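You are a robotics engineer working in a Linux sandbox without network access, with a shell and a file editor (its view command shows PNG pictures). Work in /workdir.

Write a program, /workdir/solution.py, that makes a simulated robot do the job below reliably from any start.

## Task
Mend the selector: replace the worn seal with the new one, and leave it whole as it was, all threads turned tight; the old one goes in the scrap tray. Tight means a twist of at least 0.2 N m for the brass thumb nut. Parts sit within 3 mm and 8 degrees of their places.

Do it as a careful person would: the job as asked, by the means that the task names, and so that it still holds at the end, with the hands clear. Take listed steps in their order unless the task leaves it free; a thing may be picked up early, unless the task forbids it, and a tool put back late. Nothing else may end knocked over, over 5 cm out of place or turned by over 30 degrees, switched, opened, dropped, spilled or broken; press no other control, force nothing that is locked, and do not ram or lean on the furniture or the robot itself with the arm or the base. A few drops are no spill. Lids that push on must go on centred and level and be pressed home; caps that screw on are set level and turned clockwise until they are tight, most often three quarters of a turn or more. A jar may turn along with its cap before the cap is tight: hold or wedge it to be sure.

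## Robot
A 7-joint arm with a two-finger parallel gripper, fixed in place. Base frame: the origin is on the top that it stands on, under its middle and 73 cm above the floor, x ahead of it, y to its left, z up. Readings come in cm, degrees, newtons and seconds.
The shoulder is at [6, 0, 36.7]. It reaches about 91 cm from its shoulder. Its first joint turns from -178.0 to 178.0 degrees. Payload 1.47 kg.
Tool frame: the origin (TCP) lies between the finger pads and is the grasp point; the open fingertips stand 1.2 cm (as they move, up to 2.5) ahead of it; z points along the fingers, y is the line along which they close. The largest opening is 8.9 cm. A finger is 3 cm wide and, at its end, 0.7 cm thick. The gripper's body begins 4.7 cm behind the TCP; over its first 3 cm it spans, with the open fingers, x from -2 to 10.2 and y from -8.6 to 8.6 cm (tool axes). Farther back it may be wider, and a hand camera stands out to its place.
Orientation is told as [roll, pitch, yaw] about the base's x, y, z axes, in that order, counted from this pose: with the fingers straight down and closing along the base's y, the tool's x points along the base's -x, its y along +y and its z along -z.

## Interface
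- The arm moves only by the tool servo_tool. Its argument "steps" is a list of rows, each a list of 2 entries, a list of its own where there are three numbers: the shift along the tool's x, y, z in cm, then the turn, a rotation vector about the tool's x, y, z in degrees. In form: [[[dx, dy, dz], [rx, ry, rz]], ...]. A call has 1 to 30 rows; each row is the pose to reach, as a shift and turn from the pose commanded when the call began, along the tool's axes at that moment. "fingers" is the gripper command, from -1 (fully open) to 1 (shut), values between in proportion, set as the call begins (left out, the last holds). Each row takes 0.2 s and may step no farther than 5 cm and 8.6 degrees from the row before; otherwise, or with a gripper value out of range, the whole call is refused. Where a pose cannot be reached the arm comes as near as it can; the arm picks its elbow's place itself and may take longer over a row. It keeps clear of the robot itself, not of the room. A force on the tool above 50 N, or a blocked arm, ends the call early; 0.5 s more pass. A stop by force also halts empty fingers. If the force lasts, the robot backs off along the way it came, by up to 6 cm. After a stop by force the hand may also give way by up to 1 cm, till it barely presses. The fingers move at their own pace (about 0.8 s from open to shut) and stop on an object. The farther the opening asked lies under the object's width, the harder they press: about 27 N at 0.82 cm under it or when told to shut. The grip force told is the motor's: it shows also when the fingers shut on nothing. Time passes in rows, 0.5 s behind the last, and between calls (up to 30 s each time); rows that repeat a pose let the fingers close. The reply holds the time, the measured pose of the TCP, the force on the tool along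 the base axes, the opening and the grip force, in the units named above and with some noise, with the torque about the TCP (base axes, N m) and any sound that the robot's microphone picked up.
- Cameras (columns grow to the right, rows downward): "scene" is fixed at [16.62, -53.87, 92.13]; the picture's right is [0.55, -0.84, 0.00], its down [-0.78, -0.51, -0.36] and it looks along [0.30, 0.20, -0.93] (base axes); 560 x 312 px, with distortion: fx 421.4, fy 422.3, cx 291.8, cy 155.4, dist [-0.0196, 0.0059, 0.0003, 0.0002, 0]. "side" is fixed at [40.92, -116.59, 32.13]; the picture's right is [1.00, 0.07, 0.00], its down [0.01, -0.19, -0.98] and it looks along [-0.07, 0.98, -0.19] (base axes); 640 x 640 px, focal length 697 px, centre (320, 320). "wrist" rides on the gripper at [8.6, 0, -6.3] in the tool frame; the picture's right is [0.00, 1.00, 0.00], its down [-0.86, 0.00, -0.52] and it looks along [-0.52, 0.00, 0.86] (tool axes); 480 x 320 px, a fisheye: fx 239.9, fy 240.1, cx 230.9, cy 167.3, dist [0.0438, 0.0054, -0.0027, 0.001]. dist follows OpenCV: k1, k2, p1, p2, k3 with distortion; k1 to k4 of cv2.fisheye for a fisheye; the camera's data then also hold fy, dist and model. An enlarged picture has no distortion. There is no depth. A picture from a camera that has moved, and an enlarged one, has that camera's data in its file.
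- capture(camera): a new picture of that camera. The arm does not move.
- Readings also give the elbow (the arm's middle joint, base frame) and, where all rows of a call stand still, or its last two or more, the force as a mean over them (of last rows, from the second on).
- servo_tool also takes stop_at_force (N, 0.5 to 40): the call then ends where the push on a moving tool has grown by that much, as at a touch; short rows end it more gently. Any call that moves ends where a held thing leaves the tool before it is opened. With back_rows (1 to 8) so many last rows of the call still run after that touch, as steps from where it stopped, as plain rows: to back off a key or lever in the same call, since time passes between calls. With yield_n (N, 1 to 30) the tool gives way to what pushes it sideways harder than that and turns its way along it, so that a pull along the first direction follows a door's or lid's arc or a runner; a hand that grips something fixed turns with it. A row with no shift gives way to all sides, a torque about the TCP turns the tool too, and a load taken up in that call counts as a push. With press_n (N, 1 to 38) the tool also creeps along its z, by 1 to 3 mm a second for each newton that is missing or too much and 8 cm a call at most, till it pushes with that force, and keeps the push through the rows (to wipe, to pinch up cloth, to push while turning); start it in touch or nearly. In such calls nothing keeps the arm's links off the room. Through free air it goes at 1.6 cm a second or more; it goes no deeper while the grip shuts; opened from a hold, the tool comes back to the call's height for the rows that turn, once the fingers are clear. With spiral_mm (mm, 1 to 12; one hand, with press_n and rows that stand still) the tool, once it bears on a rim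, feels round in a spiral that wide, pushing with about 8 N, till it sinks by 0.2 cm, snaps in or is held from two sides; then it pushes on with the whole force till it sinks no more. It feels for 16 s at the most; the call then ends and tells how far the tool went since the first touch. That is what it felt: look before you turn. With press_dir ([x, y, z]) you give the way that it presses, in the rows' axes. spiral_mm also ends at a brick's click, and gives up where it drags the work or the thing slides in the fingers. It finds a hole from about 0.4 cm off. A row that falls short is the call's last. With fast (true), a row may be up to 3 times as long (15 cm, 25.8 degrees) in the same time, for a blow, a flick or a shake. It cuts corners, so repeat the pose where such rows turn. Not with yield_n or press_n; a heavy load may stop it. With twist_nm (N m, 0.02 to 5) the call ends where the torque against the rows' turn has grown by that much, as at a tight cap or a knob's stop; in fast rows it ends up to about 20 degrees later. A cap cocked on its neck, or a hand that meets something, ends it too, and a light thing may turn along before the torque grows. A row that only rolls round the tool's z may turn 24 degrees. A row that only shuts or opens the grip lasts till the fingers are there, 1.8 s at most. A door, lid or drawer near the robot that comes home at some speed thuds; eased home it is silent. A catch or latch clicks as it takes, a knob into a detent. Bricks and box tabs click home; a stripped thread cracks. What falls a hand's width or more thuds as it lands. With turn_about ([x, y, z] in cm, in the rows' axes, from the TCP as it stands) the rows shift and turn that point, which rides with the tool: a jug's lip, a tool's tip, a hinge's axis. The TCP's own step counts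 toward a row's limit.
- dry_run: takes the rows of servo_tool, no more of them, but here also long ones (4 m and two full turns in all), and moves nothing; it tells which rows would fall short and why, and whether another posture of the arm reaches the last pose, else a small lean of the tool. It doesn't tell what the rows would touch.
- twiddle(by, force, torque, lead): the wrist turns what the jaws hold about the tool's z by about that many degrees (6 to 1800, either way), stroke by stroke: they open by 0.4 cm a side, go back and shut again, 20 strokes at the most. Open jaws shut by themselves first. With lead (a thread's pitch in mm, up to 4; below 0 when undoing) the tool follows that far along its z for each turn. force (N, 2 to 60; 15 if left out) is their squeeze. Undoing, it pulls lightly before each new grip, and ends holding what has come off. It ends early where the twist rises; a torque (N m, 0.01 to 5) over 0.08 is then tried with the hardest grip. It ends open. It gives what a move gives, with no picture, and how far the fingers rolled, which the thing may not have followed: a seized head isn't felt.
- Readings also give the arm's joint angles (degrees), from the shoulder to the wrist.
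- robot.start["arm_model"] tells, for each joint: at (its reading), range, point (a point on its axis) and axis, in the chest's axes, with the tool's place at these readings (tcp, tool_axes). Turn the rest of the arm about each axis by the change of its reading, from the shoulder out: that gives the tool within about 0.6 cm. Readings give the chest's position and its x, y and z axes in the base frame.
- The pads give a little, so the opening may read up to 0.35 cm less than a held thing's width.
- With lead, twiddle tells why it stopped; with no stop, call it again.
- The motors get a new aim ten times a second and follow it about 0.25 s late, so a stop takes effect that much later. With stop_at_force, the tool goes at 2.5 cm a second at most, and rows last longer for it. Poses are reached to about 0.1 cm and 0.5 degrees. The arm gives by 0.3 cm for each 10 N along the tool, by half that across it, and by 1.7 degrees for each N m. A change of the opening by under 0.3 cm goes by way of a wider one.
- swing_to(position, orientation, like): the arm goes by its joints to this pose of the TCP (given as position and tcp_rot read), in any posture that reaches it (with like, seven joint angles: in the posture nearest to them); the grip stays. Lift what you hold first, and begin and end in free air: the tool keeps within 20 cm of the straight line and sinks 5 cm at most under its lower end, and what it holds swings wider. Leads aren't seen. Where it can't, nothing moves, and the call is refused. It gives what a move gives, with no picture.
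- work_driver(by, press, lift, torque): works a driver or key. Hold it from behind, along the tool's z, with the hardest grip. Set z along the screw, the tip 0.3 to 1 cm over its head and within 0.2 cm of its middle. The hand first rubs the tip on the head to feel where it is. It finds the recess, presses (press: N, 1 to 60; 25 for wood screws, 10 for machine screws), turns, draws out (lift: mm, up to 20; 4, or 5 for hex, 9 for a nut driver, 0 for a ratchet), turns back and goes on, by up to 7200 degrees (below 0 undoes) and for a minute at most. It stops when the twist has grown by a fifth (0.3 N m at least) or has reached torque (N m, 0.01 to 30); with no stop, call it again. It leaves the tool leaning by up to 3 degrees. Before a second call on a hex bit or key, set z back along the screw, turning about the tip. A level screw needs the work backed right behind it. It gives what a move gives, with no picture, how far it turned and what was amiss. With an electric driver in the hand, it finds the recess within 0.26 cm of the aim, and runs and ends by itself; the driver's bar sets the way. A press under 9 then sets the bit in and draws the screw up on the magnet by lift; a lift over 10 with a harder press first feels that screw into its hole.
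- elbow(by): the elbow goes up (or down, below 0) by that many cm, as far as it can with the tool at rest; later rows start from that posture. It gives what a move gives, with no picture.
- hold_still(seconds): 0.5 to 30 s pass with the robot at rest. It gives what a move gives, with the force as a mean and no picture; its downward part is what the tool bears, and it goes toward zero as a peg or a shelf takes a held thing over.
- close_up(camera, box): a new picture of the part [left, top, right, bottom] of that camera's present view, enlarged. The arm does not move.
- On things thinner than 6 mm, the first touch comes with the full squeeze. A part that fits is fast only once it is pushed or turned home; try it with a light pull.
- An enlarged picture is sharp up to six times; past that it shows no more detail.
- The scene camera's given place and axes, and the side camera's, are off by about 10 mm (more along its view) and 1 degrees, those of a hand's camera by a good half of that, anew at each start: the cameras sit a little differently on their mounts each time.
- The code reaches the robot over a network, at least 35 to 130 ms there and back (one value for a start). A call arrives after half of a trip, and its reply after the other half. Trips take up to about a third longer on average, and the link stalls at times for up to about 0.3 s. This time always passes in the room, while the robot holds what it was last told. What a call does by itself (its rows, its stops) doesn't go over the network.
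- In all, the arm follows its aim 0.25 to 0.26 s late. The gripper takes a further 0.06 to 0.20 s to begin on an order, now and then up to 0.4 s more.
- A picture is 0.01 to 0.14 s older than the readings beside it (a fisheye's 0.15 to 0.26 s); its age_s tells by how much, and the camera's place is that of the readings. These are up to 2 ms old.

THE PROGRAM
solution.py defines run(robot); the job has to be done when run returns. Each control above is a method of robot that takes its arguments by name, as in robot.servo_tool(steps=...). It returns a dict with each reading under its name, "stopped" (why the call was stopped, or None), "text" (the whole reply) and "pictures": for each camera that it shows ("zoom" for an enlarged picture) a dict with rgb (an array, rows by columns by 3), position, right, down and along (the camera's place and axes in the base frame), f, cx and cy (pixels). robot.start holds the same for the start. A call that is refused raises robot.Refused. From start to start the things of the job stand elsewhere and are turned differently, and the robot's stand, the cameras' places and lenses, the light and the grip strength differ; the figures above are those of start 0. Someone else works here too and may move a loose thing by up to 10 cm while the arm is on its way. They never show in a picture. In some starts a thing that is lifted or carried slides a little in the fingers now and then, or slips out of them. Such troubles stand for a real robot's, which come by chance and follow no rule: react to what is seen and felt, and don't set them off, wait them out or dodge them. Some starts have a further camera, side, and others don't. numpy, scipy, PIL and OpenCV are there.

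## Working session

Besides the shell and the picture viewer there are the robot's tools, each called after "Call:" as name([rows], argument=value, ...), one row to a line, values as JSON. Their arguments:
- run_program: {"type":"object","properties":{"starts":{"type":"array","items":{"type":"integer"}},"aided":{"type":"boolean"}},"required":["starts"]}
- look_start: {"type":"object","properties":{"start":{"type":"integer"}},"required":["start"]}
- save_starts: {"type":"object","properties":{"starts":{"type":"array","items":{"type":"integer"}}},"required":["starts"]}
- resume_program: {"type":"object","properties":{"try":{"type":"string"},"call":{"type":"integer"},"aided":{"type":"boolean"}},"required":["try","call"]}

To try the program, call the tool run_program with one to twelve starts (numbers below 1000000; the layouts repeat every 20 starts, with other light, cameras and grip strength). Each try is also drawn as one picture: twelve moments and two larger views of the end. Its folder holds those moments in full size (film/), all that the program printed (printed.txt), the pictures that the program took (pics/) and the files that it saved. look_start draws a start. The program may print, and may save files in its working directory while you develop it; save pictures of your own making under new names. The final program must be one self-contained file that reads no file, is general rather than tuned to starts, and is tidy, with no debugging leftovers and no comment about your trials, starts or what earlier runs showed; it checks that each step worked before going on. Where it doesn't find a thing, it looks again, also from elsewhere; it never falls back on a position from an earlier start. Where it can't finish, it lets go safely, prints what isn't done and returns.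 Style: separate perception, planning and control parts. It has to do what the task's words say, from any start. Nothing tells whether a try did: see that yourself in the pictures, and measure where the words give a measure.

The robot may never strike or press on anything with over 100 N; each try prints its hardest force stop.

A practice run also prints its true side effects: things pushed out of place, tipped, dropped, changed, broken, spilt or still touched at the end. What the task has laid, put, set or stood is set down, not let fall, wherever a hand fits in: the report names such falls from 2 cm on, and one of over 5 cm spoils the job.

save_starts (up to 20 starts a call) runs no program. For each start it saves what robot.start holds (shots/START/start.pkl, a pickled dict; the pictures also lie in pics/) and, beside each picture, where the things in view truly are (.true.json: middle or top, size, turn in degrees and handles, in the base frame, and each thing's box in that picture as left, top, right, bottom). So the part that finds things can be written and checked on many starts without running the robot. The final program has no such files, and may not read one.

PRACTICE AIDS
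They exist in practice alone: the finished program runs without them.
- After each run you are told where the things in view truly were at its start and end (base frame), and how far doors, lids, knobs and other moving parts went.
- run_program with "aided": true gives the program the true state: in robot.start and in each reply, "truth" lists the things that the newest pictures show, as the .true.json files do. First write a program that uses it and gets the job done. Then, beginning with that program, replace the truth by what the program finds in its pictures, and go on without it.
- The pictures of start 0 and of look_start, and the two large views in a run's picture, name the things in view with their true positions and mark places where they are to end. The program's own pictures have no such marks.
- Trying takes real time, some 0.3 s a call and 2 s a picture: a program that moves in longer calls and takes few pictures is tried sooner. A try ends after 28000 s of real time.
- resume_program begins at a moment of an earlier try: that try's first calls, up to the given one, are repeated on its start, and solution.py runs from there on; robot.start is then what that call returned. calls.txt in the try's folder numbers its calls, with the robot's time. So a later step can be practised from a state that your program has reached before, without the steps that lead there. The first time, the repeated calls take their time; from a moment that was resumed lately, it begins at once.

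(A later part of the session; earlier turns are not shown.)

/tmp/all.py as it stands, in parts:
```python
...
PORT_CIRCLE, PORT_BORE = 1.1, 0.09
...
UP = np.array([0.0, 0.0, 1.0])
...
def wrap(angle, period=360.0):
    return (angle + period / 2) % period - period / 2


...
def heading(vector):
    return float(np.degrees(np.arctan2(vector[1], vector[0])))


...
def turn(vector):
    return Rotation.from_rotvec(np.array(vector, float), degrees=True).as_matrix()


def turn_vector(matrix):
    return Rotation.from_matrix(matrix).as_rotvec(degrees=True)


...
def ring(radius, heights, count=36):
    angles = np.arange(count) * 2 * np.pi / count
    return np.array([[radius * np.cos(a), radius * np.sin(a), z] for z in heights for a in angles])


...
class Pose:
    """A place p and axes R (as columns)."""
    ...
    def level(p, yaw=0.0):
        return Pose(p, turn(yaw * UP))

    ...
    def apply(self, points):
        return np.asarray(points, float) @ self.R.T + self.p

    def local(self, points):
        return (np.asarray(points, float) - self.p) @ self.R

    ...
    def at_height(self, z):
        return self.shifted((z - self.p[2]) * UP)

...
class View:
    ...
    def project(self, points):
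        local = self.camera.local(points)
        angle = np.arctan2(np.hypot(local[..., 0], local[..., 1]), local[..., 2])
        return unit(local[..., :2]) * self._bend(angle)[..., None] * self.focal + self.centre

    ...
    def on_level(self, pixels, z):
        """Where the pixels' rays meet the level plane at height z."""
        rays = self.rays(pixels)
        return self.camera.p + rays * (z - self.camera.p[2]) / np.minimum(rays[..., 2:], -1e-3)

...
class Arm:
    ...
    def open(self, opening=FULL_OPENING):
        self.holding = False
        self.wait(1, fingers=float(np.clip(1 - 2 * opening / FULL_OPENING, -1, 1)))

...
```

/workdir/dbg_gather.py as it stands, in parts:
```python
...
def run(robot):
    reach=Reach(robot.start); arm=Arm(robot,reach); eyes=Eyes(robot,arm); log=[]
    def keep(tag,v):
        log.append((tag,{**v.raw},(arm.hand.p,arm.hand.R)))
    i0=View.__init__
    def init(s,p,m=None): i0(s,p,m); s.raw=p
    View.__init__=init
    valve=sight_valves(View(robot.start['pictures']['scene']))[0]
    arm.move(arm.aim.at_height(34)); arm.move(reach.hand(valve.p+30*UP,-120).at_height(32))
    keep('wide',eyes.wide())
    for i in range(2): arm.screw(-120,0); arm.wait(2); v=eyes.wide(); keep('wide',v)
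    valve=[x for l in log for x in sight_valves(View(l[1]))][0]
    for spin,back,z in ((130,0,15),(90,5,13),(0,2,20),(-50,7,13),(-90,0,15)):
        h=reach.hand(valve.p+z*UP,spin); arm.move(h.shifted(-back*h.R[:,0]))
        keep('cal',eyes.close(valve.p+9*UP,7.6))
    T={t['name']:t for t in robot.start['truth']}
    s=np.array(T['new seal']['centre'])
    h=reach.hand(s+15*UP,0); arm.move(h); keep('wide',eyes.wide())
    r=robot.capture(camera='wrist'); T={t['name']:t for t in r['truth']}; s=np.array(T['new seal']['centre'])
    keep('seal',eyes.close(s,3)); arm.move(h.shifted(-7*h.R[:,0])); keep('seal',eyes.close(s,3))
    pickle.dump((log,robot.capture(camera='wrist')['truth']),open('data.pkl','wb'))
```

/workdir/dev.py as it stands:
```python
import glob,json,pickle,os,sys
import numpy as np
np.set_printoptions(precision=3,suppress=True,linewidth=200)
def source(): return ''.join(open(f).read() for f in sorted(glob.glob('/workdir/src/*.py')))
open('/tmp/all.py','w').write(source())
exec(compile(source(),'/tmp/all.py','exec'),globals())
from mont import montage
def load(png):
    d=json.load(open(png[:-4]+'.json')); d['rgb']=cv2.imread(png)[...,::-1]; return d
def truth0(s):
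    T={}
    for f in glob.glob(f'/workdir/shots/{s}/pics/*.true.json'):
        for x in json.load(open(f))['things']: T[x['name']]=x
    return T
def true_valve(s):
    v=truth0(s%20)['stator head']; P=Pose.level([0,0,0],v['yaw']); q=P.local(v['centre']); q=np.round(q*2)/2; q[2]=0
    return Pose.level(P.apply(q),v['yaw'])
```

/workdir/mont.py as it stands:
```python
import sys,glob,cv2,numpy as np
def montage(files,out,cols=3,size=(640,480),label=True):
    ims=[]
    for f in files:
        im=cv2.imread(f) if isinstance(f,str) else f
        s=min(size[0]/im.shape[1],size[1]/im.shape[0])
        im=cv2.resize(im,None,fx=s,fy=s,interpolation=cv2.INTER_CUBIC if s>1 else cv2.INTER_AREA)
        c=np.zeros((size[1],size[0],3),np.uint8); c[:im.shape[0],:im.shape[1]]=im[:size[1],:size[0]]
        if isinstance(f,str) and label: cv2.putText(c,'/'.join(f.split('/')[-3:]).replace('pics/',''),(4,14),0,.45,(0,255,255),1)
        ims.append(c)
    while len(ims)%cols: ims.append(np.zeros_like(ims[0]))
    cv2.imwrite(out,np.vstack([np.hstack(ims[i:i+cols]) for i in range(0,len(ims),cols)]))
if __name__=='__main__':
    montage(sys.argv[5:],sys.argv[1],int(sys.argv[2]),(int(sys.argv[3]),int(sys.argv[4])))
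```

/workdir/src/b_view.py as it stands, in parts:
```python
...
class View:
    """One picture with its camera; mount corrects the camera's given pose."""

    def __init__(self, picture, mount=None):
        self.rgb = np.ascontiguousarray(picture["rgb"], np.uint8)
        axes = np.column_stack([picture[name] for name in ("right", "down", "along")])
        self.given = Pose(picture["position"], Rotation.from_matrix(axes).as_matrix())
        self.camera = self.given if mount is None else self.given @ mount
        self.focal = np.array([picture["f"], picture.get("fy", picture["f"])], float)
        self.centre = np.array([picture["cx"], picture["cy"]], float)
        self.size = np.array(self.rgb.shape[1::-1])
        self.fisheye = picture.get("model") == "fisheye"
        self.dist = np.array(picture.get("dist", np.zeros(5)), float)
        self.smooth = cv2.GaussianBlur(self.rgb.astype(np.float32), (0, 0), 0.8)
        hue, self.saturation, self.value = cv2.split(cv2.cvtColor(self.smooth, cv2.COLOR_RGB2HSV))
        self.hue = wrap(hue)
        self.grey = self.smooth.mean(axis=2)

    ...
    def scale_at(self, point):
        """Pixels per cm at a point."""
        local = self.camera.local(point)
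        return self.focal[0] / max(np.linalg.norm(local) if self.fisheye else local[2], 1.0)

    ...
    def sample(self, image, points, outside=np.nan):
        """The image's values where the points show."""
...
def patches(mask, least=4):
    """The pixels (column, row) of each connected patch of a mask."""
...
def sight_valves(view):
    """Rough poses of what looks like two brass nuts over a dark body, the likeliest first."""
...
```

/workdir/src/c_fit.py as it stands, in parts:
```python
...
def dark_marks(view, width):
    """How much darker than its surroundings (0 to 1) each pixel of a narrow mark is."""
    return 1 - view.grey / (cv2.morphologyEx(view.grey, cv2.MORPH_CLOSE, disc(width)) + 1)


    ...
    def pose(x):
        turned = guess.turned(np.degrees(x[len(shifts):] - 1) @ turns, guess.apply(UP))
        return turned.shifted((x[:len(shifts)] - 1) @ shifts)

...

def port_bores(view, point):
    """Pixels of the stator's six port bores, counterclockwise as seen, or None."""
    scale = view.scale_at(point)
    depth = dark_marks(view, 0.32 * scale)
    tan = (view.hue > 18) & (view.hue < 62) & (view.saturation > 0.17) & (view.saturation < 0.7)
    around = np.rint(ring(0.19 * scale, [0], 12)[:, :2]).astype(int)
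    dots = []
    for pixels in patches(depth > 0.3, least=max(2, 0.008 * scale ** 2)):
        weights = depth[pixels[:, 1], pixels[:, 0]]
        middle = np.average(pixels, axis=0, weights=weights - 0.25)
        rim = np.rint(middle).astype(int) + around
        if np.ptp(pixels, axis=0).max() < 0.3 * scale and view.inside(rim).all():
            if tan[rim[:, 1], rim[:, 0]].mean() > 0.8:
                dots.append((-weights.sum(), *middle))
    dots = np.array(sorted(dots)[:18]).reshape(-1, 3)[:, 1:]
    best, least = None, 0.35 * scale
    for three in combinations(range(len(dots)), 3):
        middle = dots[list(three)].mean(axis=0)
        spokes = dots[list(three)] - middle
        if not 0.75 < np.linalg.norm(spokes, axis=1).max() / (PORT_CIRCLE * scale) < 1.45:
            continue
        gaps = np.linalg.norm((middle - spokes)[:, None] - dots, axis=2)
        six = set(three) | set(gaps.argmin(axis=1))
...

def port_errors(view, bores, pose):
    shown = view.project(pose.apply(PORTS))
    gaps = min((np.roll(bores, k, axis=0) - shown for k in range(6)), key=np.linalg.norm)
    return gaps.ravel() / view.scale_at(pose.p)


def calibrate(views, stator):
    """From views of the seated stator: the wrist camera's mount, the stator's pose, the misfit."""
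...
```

View /workdir/v/m1.png

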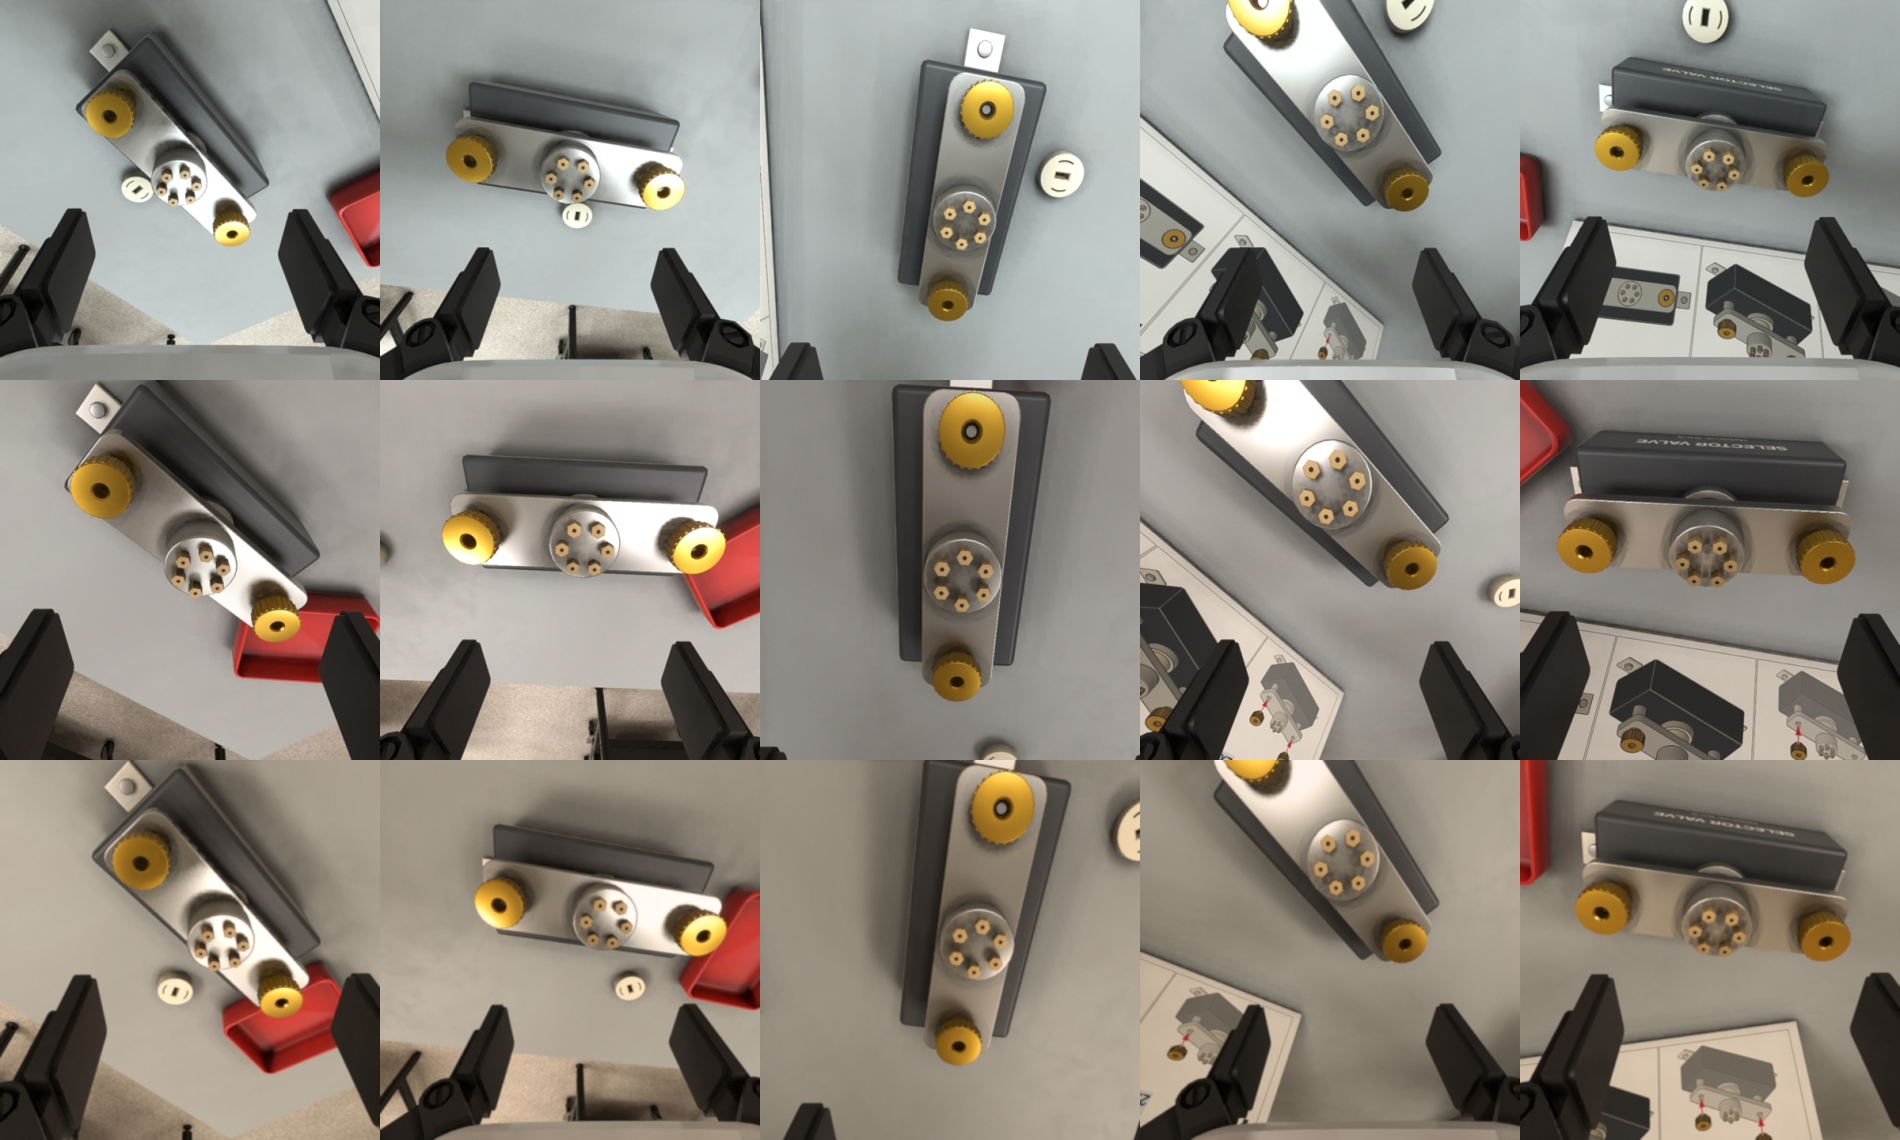

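```bash
cd /workdir && python3 - <<'E'
import re
s=open('src/b_view.py').read()
s=s.replace('''    """One picture with its camera; mount corrects the camera's given pose."""

    def __init__(self, picture, mount=None):
        self.rgb = np.ascontiguousarray(picture["rgb"], np.uint8)
''','''    """One picture with its camera; mount corrects the camera's given pose, tint its colours."""

    def __init__(self, picture, mount=Pose(), tint=1.0):
        self.picture = picture
        rgb = np.ascontiguousarray(np.asarray(picture["rgb"]) / tint, np.float32)
''')
s=s.replace("self.camera = self.given if mount is None else self.given @ mount","self.camera = self.given @ mount")
s=s.replace("self.rgb.shape[1::-1]","rgb.shape[1::-1]").replace("self.rgb.astype(np.float32)","rgb")
open('src/b_view.py','w').write(s)
s=open('src/c_fit.py').read()
a=s.index('def port_bores'); b=s.index('    dots = np.array(sorted(dots)')
s=s[:a]+'''def port_bores(view, point):
    """Pixels of the stator's six port bores, counterclockwise as seen, or None."""
    scale = view.scale_at(point)
    radius = max(round(0.17 * scale), 2)
    hoop = cv2.circle(np.zeros((2 * radius + 1,) * 2, np.uint8), (radius, radius), radius, 1)
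    depth = 1 - view.value / (cv2.erode(view.value, hoop) + 1)
    tan = (view.hue > 15) & (view.hue < 62) & (view.saturation > 0.2) & (view.saturation < 0.7)
    dots = []
    for pixels in patches((depth > 0.15) & (cv2.erode(tan.astype(np.uint8), hoop) > 0), least=2):
        weights = depth[pixels[:, 1], pixels[:, 0]] - 0.15
        dots.append((-weights.sum(), *np.average(pixels, axis=0, weights=weights)))
'''+s[b:]
open('src/c_fit.py','w').write(s)
E
cat > t_cal.py <<'E'
from dev import *
import re
def runs():
    for f in sorted(glob.glob('runs/01[12]*/data.pkl')):
        s=int(re.search(r'start(\d+)',f)[1]); log,T=pickle.load(open(f,'rb'))
        W=[View(l[1]) for l in log[:3]]
        valve=[x for v in W for x in sight_valves(v)][0]
        pts=valve.apply(np.vstack([ring(r,[0]) for r in (11,14,17)]))
        tint=np.nanmedian(np.vstack([v.sample(v.smooth/v.grey[...,None],pts) for v in W]),axis=0)
        views=[View(l[1],tint=tint) for l in log if l[0]=='cal']
        m,p,e=calibrate(views,valve.at_height(6.5))
        yield s,log,T,views,m,p,e,tint
if __name__=='__main__':
  R=list(runs()); pickle.dump([(s,log,T,(m.p,m.R),(p.p,p.R),tint) for s,log,T,views,m,p,e,tint in R],open('cal.pkl','wb'))
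  for s,log,T,views,m,p,e,tint in R:
    tv=true_valve(s)
    B=[port_bores(v,p.apply(3*UP)) for v in views]
    r=[np.abs(port_errors(v,b,p)).max() if b is not None else 9 for v,b in zip(views,B)]
    print(s,m.p,turn_vector(m.R),'err',tv.local(p.p)[:2],round(p.yaw-tv.yaw,2),round(e,4),np.array(r))
E
python3 t_cal.py 2>&1 | tail -12
```

```text
/workdir/t_cal.py:9: RuntimeWarning: invalid value encountered in divide
  tint=np.nanmedian(np.vstack([v.sample(v.smooth/v.grey[...,None],pts) for v in W]),axis=0)
2 [0.048 0.558 0.311] [ 0.231  0.178 -0.023] err [-0.044  0.097] -0.07 0.0035 [0.024 0.006 0.003 0.007 0.006]
5 [-0.351 -0.608  0.762] [ 0.491 -0.392 -0.048] err [ 0.074 -0.062] 0.03 0.0116 [0.022 0.015 0.013 0.016 0.018]
10 [0. 0. 0.] [0. 0. 0.] err [0.107 0.776] 1.51 inf [9.    9.    1.035 1.052 1.16 ]
20 [-0.028  0.027  0.198] [ 0.428 -0.549 -0.086] err [-0.098 -0.039] -0.17 0.0118 [0.03  0.02  0.006 0.011 0.015]
33 [0. 0. 0.] [0. 0. 0.] err [-0.814  0.122] 0.29 inf [9.    2.122 1.213 0.986 0.763]
36 [-0.311 -0.021 -0.531] [-0.058 -0.63   0.33 ] err [ 0.048 -0.074] -0.08 0.0096 [0.049 0.025 0.011 0.021 0.008]
4 [ 0.612 -0.109 -2.474] [ 0.206 -0.402 -0.007] err [-0.075 -0.021] 0.04 0.0077 [0.017 0.068 0.01  0.011 0.006]
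8 [-0.011  0.114 -0.778] [-0.469 -0.289  0.152] err [-0.128  0.039] 0.07 0.0069 [0.013 0.01  0.005 0.01  0.013]
```

```bash
cd /workdir && cat > t1.py <<'E'
from dev import *
R=pickle.load(open('cal.pkl','rb')); ims=[]
for s,log,T,m,p,tint in R:
    if s not in (10,33): continue
    p=Pose(*p)
    for l in [l for l in log if l[0]=='cal'][:2]:
        v=View(l[1],tint=tint); q=p.apply(3*UP); sc=v.scale_at(q); c=v.project(q).astype(int); h=int(3.5*sc)
        print(s,v.size,sc)
        radius=max(round(.17*sc),2); hoop=cv2.circle(np.zeros((2*radius+1,)*2,np.uint8),(radius,radius),radius,1)
        depth=1-v.value/(cv2.erode(v.value,hoop)+1)
        tan=(v.hue>15)&(v.hue<62)&(v.saturation>.2)&(v.saturation<.7)
        sl=np.s_[max(c[1]-h,0):c[1]+h,max(c[0]-h,0):c[0]+h]
        ims+=[np.clip(v.smooth,0,255).astype(np.uint8)[...,::-1][sl].copy(),np.dstack([tan*120,(depth>.15)*255,cv2.erode(tan.astype(np.uint8),hoop)*255]).astype(np.uint8)[sl].copy()]
montage(ims,'v/m1.png',4,(400,400))
E
python3 t1.py
```

```text
10 [480 480] 25.60108893740152
10 [480 480] 30.350523036256885
33 [480 480] 26.83695996898777
33 [480 480] 26.041097560638505
```

View /workdir/v/m1.png

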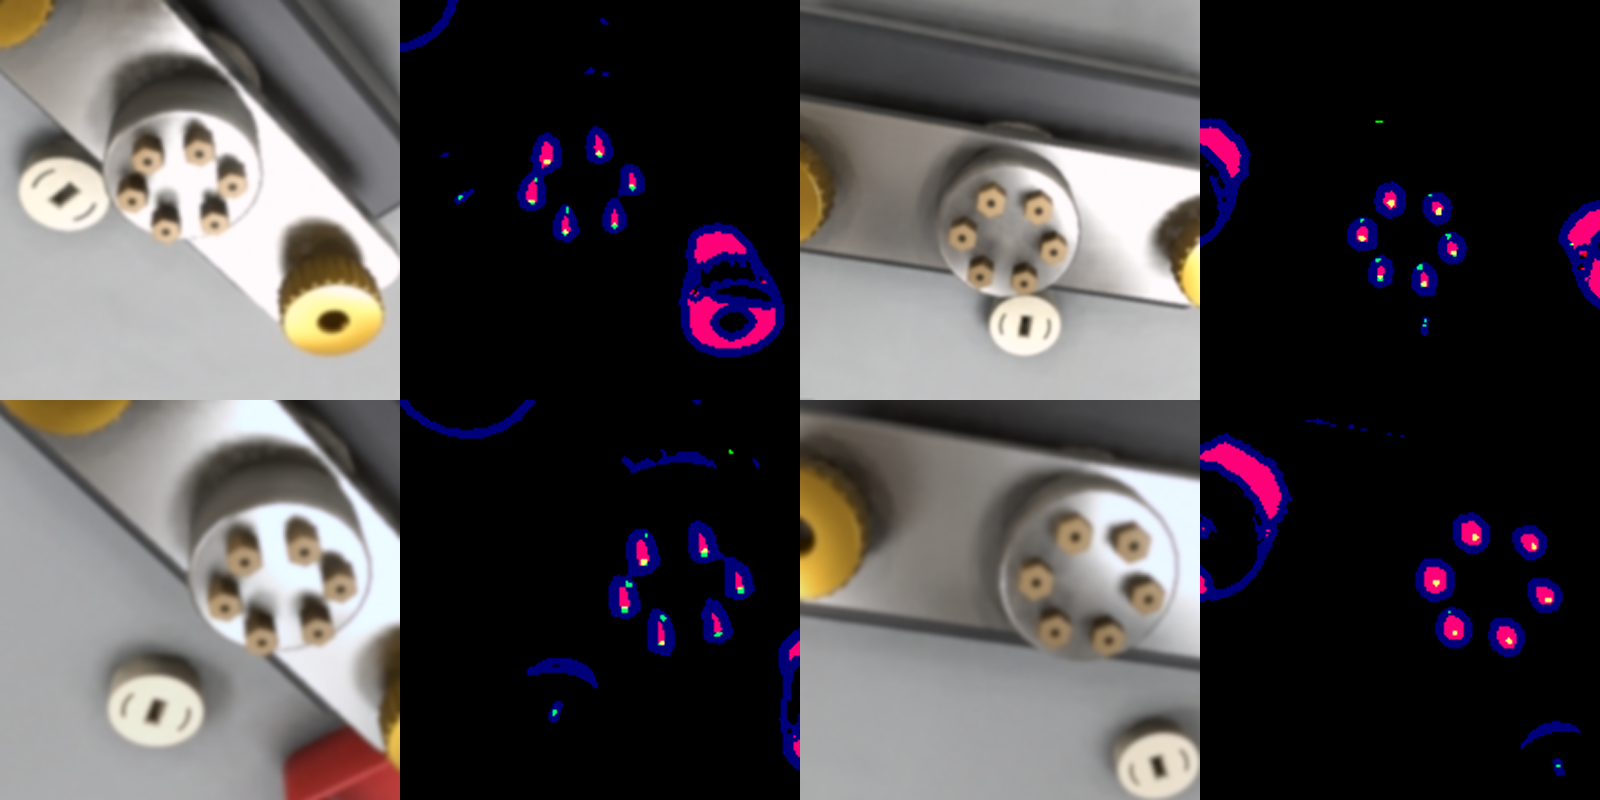

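```bash
cd /workdir && python3 - <<'E'
s=open('src/c_fit.py').read()
a=s.index('def port_bores'); b=s.index('def port_errors')
s=s[:a]+'''def dots_on_tan(view, scale):
    """Pixels of the small dark dots on a tan ground, and their strengths, the strongest first."""
    radius = max(round(0.17 * scale), 2)
    hoop = cv2.circle(np.zeros((2 * radius + 1,) * 2, np.uint8), (radius, radius), radius, 1)
    depth = 0.85 * cv2.erode(view.value, hoop) - view.value
    tan = (view.hue > 15) & (view.hue < 62) & (view.saturation > 0.2) & (view.saturation < 0.7)
    tan = cv2.filter2D(tan.astype(np.float32), -1, hoop / hoop.sum())
    dots = []
    for pixels in patches(depth > 0.5, least=2):
        columns, rows = pixels.T
        if tan[rows, columns].max() > 0.7:
            weights = depth[rows, columns]
            dots.append((weights.sum(), *np.average(pixels, axis=0, weights=weights)))
    dots = np.array(sorted(dots, reverse=True)[:16]).reshape(-1, 3)
    return dots[:, 1:], dots[:, 0]


def port_bores(view, point):
    """Pixels of the stator's six port bores, counterclockwise as seen, or None."""
    scale = view.scale_at(point)
    dots, strengths = dots_on_tan(view, scale)
    hexagons = []
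    for three in map(list, combinations(range(len(dots)), 3)):
        middle = dots[three].mean(axis=0)
        spokes = dots[three] - middle
        if 0.7 < np.linalg.norm(spokes, axis=1).max() / (PORT_CIRCLE * scale) < 1.5:
            gaps = np.linalg.norm((middle - spokes)[:, None] - dots, axis=2)
            six = list({*three, *gaps.argmin(axis=1)})
            if len(six) == 6 and gaps.min(axis=1).max() < 0.22 * scale:
                hexagons.append(six)
    if not hexagons:
        return None
    bores = dots[max(hexagons, key=lambda six: strengths[six].sum())]
    spokes = bores - bores.mean(axis=0)
    return bores[np.argsort(-np.arctan2(spokes[:, 1], spokes[:, 0]))]


'''+s[b:]
open('src/c_fit.py','w').write(s)
E
sed -i 's|v.smooth/v.grey\[...,None\]|(v.smooth+1)/(v.grey[...,None]+1)|' t_cal.py; python3 t_cal.py 2>&1 | tail -12
cat > t2.py <<'E'
from dev import *
R=pickle.load(open('cal.pkl','rb')); ims=[]
for s,log,T,m,p,tint in R:
    m=Pose(*m); T={t['name']:t for t in T}; c=np.array(T['new seal']['centre'])
    for l in [l for l in log if l[0]=='seal']:
        v=View(l[1],m,tint); sc=v.scale_at(c+.6*UP)
        d=dark_marks(v,.35*sc); A=[]
        for px in patches(d>.33,least=.05*sc*sc):
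            P=v.on_level(px,1.2); mid=P.mean(0); w,V=np.linalg.eigh(np.cov(P[:,:2].T)); A.append((mid,np.sqrt(12*w),P))
        A=[a for a in A if a[1][0]<.3]
        if len(A)==2:
            mid=(A[0][0]+A[1][0])/2; yaw=heading(A[0][0]-A[1][0])+90
            P=Pose.level(mid,yaw).local(np.vstack([A[0][2],A[1][2]])); r=np.hypot(P[:,0],P[:,1]); an=np.degrees(np.arctan2(P[:,0],abs(P[:,1])))
            print(s,(mid-c)[:2],round(wrap(yaw-T['new seal']['yaw'],180),2),'r',r.mean().round(3),'w',(r.std()*12**.5).round(3),'span',(an.std()*12**.5).round(1),'dmax',d.max().round(2),A[0][1])
        else: print(s,[a[1] for a in A])
        ims+=[np.clip(v.smooth,0,255).astype(np.uint8)[...,::-1].copy(),cv2.applyColorMap(np.clip(v.saturation*800,0,255).astype(np.uint8),cv2.COLORMAP_JET)]
montage(ims,'v/m1.png',8,(230,230))
E
python3 t2.py
```

```text
2 [0.048 0.557 0.311] [ 0.228  0.178 -0.024] err [-0.044  0.098] -0.07 0.0034 [0.007 0.005 0.003 0.007 0.006]
5 [-0.351 -0.61   0.766] [ 0.488 -0.393 -0.043] err [ 0.075 -0.063] 0.01 0.0102 [0.021 0.016 0.014 0.016 0.017]
10 [-0.176  0.348 -2.813] [0.432 0.026 0.3  ] err [0.113 0.041] -0.39 0.0082 [0.044 0.011 0.013 0.008 0.009]
20 [-0.028  0.025  0.202] [ 0.422 -0.553 -0.096] err [-0.098 -0.039] -0.18 0.0124 [0.017 0.02  0.006 0.011 0.013]
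33 [-0.93   0.555 -0.885] [ 0.271 -0.063  0.429] err [0.003 0.12 ] -0.07 0.0036 [0.01  0.01  0.005 0.005 0.012]
36 [-0.31  -0.023 -0.529] [-0.062 -0.634  0.323] err [ 0.048 -0.073] -0.06 0.0105 [0.05  0.025 0.011 0.022 0.007]
4 [ 0.611 -0.113 -2.47 ] [ 0.195 -0.398  0.012] err [-0.074 -0.023] 0.01 0.0082 [0.014 0.068 0.012 0.013 0.006]
8 [-0.011  0.11  -0.763] [-0.468 -0.287  0.149] err [-0.127  0.038] 0.03 0.0075 [0.01  0.009 0.007 0.013 0.013]
2 [array([0.203, 1.13 ]), array([0.291, 1.182]), array([0.2  , 1.135])]
2 [array([0.204, 1.132]), array([0.224, 1.298]), array([0.201, 1.132])]
5 [array([0.183, 1.505]), array([0.194, 1.118]), array([0.266, 0.705]), array([0.197, 1.116])]
5 [array([0.199, 1.117]), array([0.282, 1.424]), array([0.198, 1.124])]
10 [array([0.201, 1.12 ]), array([0.136, 1.164]), array([0.2  , 1.121])]
10 [array([0.197, 1.119]), array([0.227, 1.103]), array([0.199, 1.122])]
20 [array([0.2  , 1.116]), array([0.264, 0.694]), array([0.198, 1.126])]
20 [array([0.202, 1.125]), array([0.199, 1.127]), array([0.143, 1.245])]
33 [array([0.196, 1.114]), array([0.1  , 0.963]), array([0.192, 1.109])]
33 [array([0.194, 1.115]), array([0.289, 1.109]), array([0.135, 1.385]), array([0.193, 1.114])]
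36 [array([0.129, 6.304]), array([0.199, 1.13 ]), array([0.2  , 1.122])]
36 [array([0.198, 1.124]), array([0.201, 1.125]), array([0.132, 0.819])]
4 [array([0.093, 7.981]), array([0.224, 1.643]), array([0.197, 1.124]), array([0.136, 0.976]), array([0.198, 1.122])]
4 [array([0.092, 6.57 ]), array([0.198, 1.12 ]), array([0.29 , 1.045]), array([0.199, 1.122])]
8 [array([0.237, 0.388]), array([0.203, 1.127]), array([0.172, 0.465]), array([0.202, 1.124]), array([0.094, 1.347])]
8 [array([0.191, 0.352]), array([0.171, 0.265]), array([0.202, 1.128]), array([0.202, 1.122]), array([0.234, 2.349]), array([0.244, 1.691]), array([0.037, 1.544])]
```

View /workdir/v/m1.png

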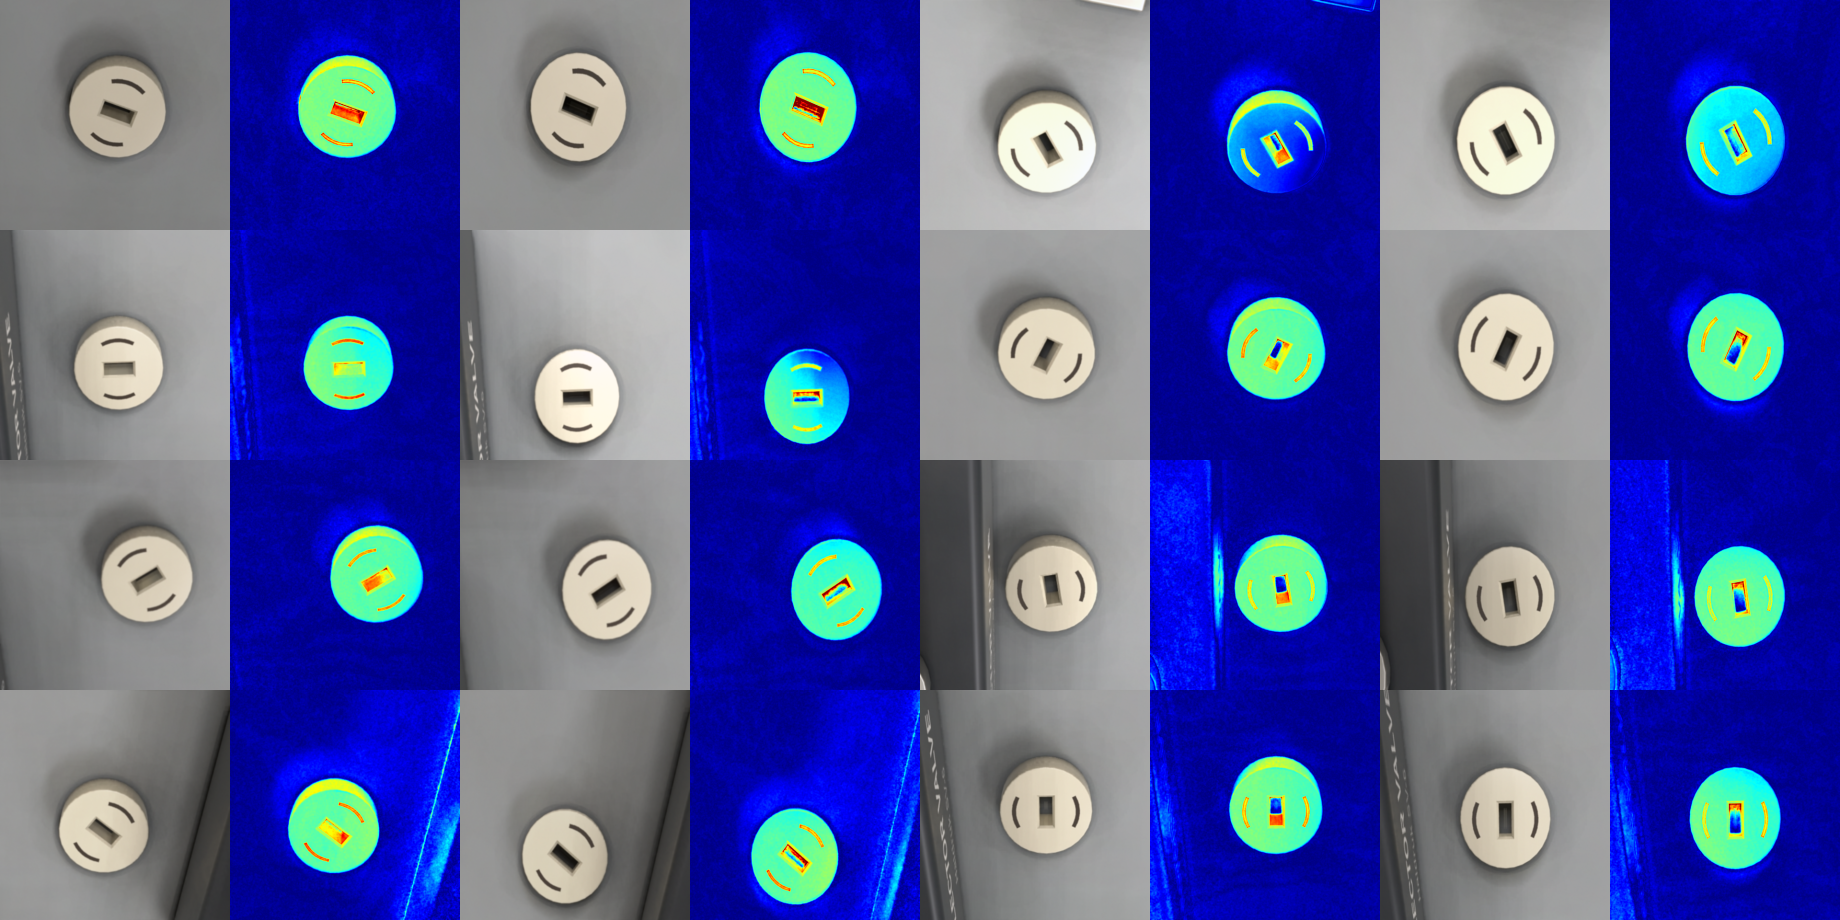

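```bash
cd /workdir && cat > t1.py <<'E'
from dev import *
R=pickle.load(open('cal.pkl','rb'))
for s,log,T,m,p,tint in R:
    m=Pose(*m);p=Pose(*p); T={t['name']:t for t in T}; c=np.array(T['new seal']['centre'])
    V=[View(l[1],m,tint) for l in log if l[0]=='cal']; B=[port_bores(v,p.apply(3*UP)) for v in V]
    for n in (9,10,12,13):
        def poses(x):
            x=np.r_[x,np.zeros(13-n)]
            return Pose(m.p+x[:3],m.R@turn(x[3:6])),Pose(p.p+[x[6],x[7],x[9]],turn([x[10],x[11],x[8]])@p.R),x[12]
        def err(x):
            a,b,f=poses(x)
            for v in V: v.camera=v.given@a; v.focal=np.array([v.picture['f']]*2)*(1+f/100)
            return np.concatenate([port_errors(v,q,b) for v,q in zip(V,B)])
        r=least_squares(err,np.zeros(n),loss='cauchy',f_scale=.01); e=np.abs(r.fun).reshape(5,-1).max(1)
        print(s,n,e,r.x[6:])
E
python3 t1.py
```

```text
2 9 [0.007 0.005 0.003 0.008 0.006] [0.    0.    0.009]
2 10 [0.006 0.005 0.004 0.007 0.006] [ 0.002  0.001  0.054 -0.691]
2 12 [0.008 0.005 0.005 0.007 0.005] [ 0.01  -0.007  0.06  -0.756 -0.154 -0.146]
2 13 [0.008 0.005 0.004 0.005 0.006] [ 0.013 -0.005  0.122 -1.457 -0.156 -0.151 -0.212]
5 9 [0.024 0.015 0.013 0.017 0.016] [ 0.001  0.001 -0.021]
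5 10 [0.005 0.005 0.009 0.01  0.033] [-0.006 -0.009 -0.121  2.036]
5 12 [0.006 0.005 0.007 0.011 0.035] [ 0.006  0.001 -0.117  2.02   0.178 -0.216]
5 13 [0.009 0.005 0.009 0.008 0.031] [ 0.009  0.003 -0.096  1.59   0.21  -0.274  0.855]
10 9 [0.05  0.007 0.009 0.01  0.008] [ 0.001  0.002 -0.004]
10 10 [0.014 0.01  0.008 0.018 0.015] [-0.013 -0.003 -0.2    6.578]
10 12 [0.011 0.009 0.008 0.018 0.015] [-0.004 -0.003 -0.195  6.54  -0.016 -0.159]
10 13 [0.008 0.01  0.009 0.021 0.011] [-0.001 -0.001 -0.231  6.319  0.053 -0.246  0.623]
20 9 [0.017 0.038 0.003 0.007 0.013] [-0.006  0.003 -0.042]
20 10 [0.009 0.032 0.003 0.006 0.005] [-0.003 -0.003  0.041  6.798]
20 12 [0.009 0.032 0.003 0.006 0.005] [-0.007 -0.005  0.04   6.802 -0.036  0.075]
20 13 [0.009 0.031 0.003 0.005 0.006] [-0.006 -0.005  0.046  6.475 -0.04   0.068 -0.141]
33 9 [0.009 0.012 0.005 0.005 0.011] [-0.     0.001  0.008]
33 10 [0.008 0.012 0.005 0.005 0.011] [-0.     0.001  0.01  -0.111]
33 12 [0.008 0.01  0.005 0.006 0.014] [ 0.007  0.008  0.005 -0.115  0.136 -0.132]
33 13 [0.008 0.01  0.004 0.006 0.011] [ 0.007  0.006  0.015  0.507  0.089 -0.123 -0.417]
36 9 [0.056 0.024 0.009 0.022 0.006] [0.002 0.003 0.05 ]
36 10 [0.058 0.014 0.008 0.017 0.008] [-0.007 -0.004 -0.049  6.899]
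36 12 [0.055 0.015 0.008 0.02  0.008] [ 0.005  0.012 -0.053  6.895  0.29  -0.209]
36 13 [0.029 0.013 0.017 0.005 0.016] [-0.022 -0.027 -0.249  8.383 -0.157  0.141  2.468]
4 9 [0.012 0.08  0.006 0.005 0.004] [ 0.002 -0.003  0.016]
4 10 [0.01  0.078 0.006 0.005 0.005] [ 0.006 -0.003  0.048 -0.924]
4 12 [0.008 0.078 0.006 0.005 0.006] [ 0.023 -0.005  0.037 -1.092 -0.029 -0.323]
4 13 [0.008 0.078 0.006 0.005 0.006] [ 0.023 -0.005  0.041 -1.192 -0.031 -0.321 -0.053]
8 9 [0.011 0.009 0.006 0.014 0.011] [ 0.001  0.    -0.016]
8 10 [0.011 0.007 0.004 0.011 0.009] [-0.006 -0.01  -0.347  5.344]
8 12 [0.011 0.007 0.004 0.011 0.009] [-0.004 -0.011 -0.347  5.31  -0.026 -0.041]
8 13 [0.011 0.007 0.007 0.005 0.01 ] [-0.006 -0.009 -0.28   3.759 -0.034  0.007  0.758]
```

```bash
cd /workdir && python3 mont.py v/m1.png 3 600 480 runs/006_start23/pics/133_zoom.png runs/006_start23/pics/147_zoom.png runs/007_start23/pics/198_zoom.png; ls runs/00[2-5]*/pics/*zoom.png runs/00[89]*/pics/*zoom.png
```

```text
runs/002_start3/pics/001_zoom.png
runs/002_start3/pics/006_zoom.png
runs/002_start3/pics/007_zoom.png
runs/002_start3/pics/009_zoom.png
runs/002_start3/pics/013_zoom.png
runs/003_start3/pics/001_zoom.png
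runs/003_start3/pics/002_zoom.png
runs/003_start3/pics/051_zoom.png
runs/003_start3/pics/071_zoom.png
runs/003_start3/pics/073_zoom.png
runs/004_start3/pics/084_zoom.png
runs/005_start3/pics/060_zoom.pngls: cannot access 'runs/00[89]*/pics/*zoom.png': No such file or directory
```

View /workdir/v/m1.png

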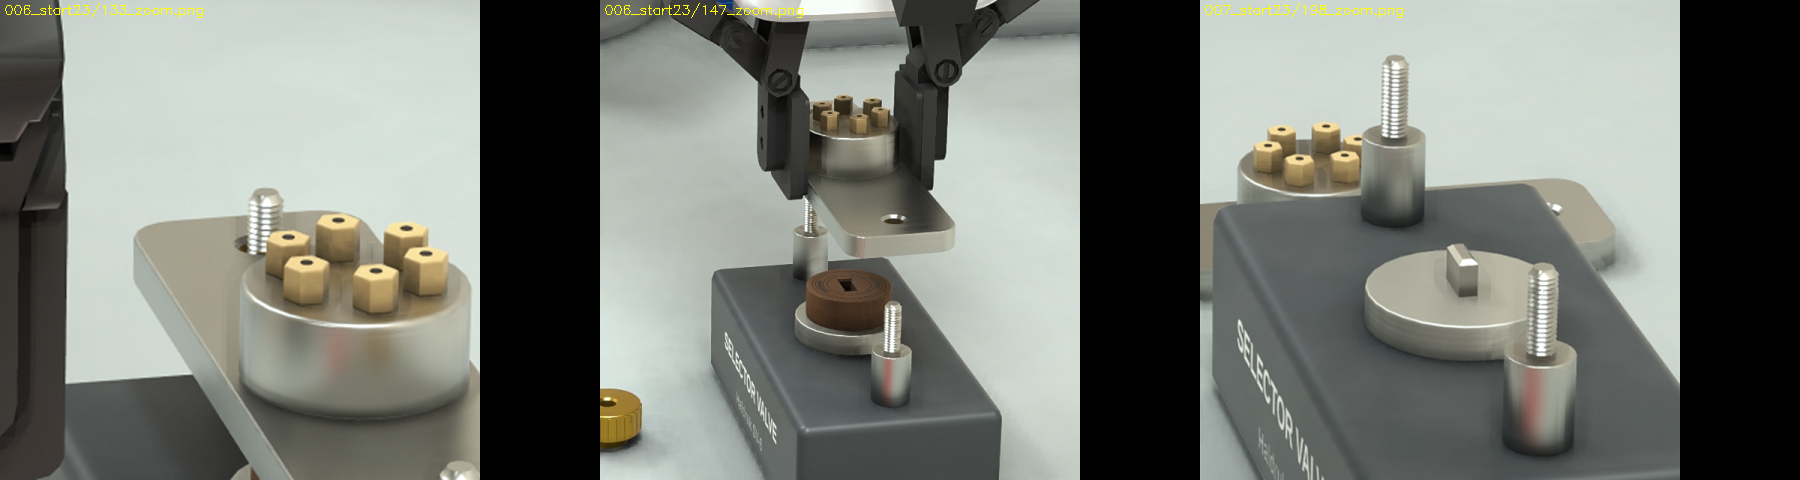

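```bash
cd /workdir && python3 mont.py v/m1.png 4 480 400 runs/002_start3/pics/001_zoom.png runs/003_start3/pics/051_zoom.png runs/003_start3/pics/073_zoom.png runs/004_start3/pics/084_zoom.png
```

```text
(no output)
```

View /workdir/v/m1.png

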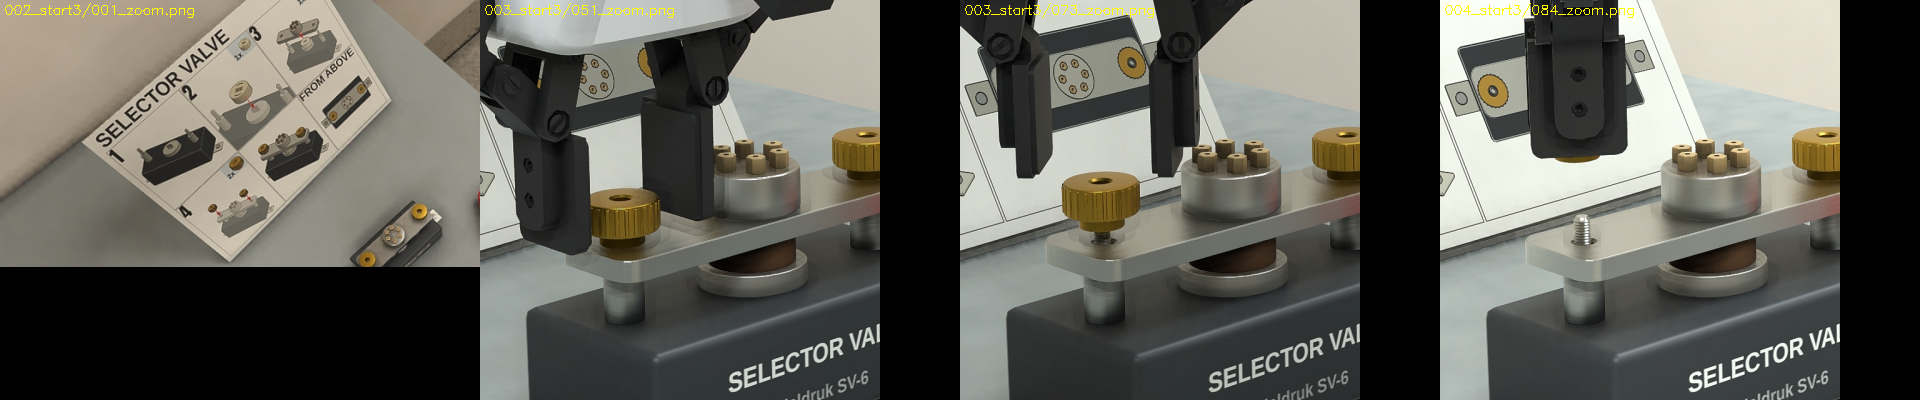

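```bash
cd /workdir && python3 - <<'E'
import cv2
im=cv2.imread('runs/003_start3/pics/073_zoom.png'); s=im.shape[0]/400; print(im.shape)
c=im[int(160*s):int(260*s),int(90*s):int(190*s)]
cv2.imwrite('v/m1.png',cv2.resize(c,(500,500),interpolation=cv2.INTER_CUBIC))
E
```

```text
(640, 640, 3)
```

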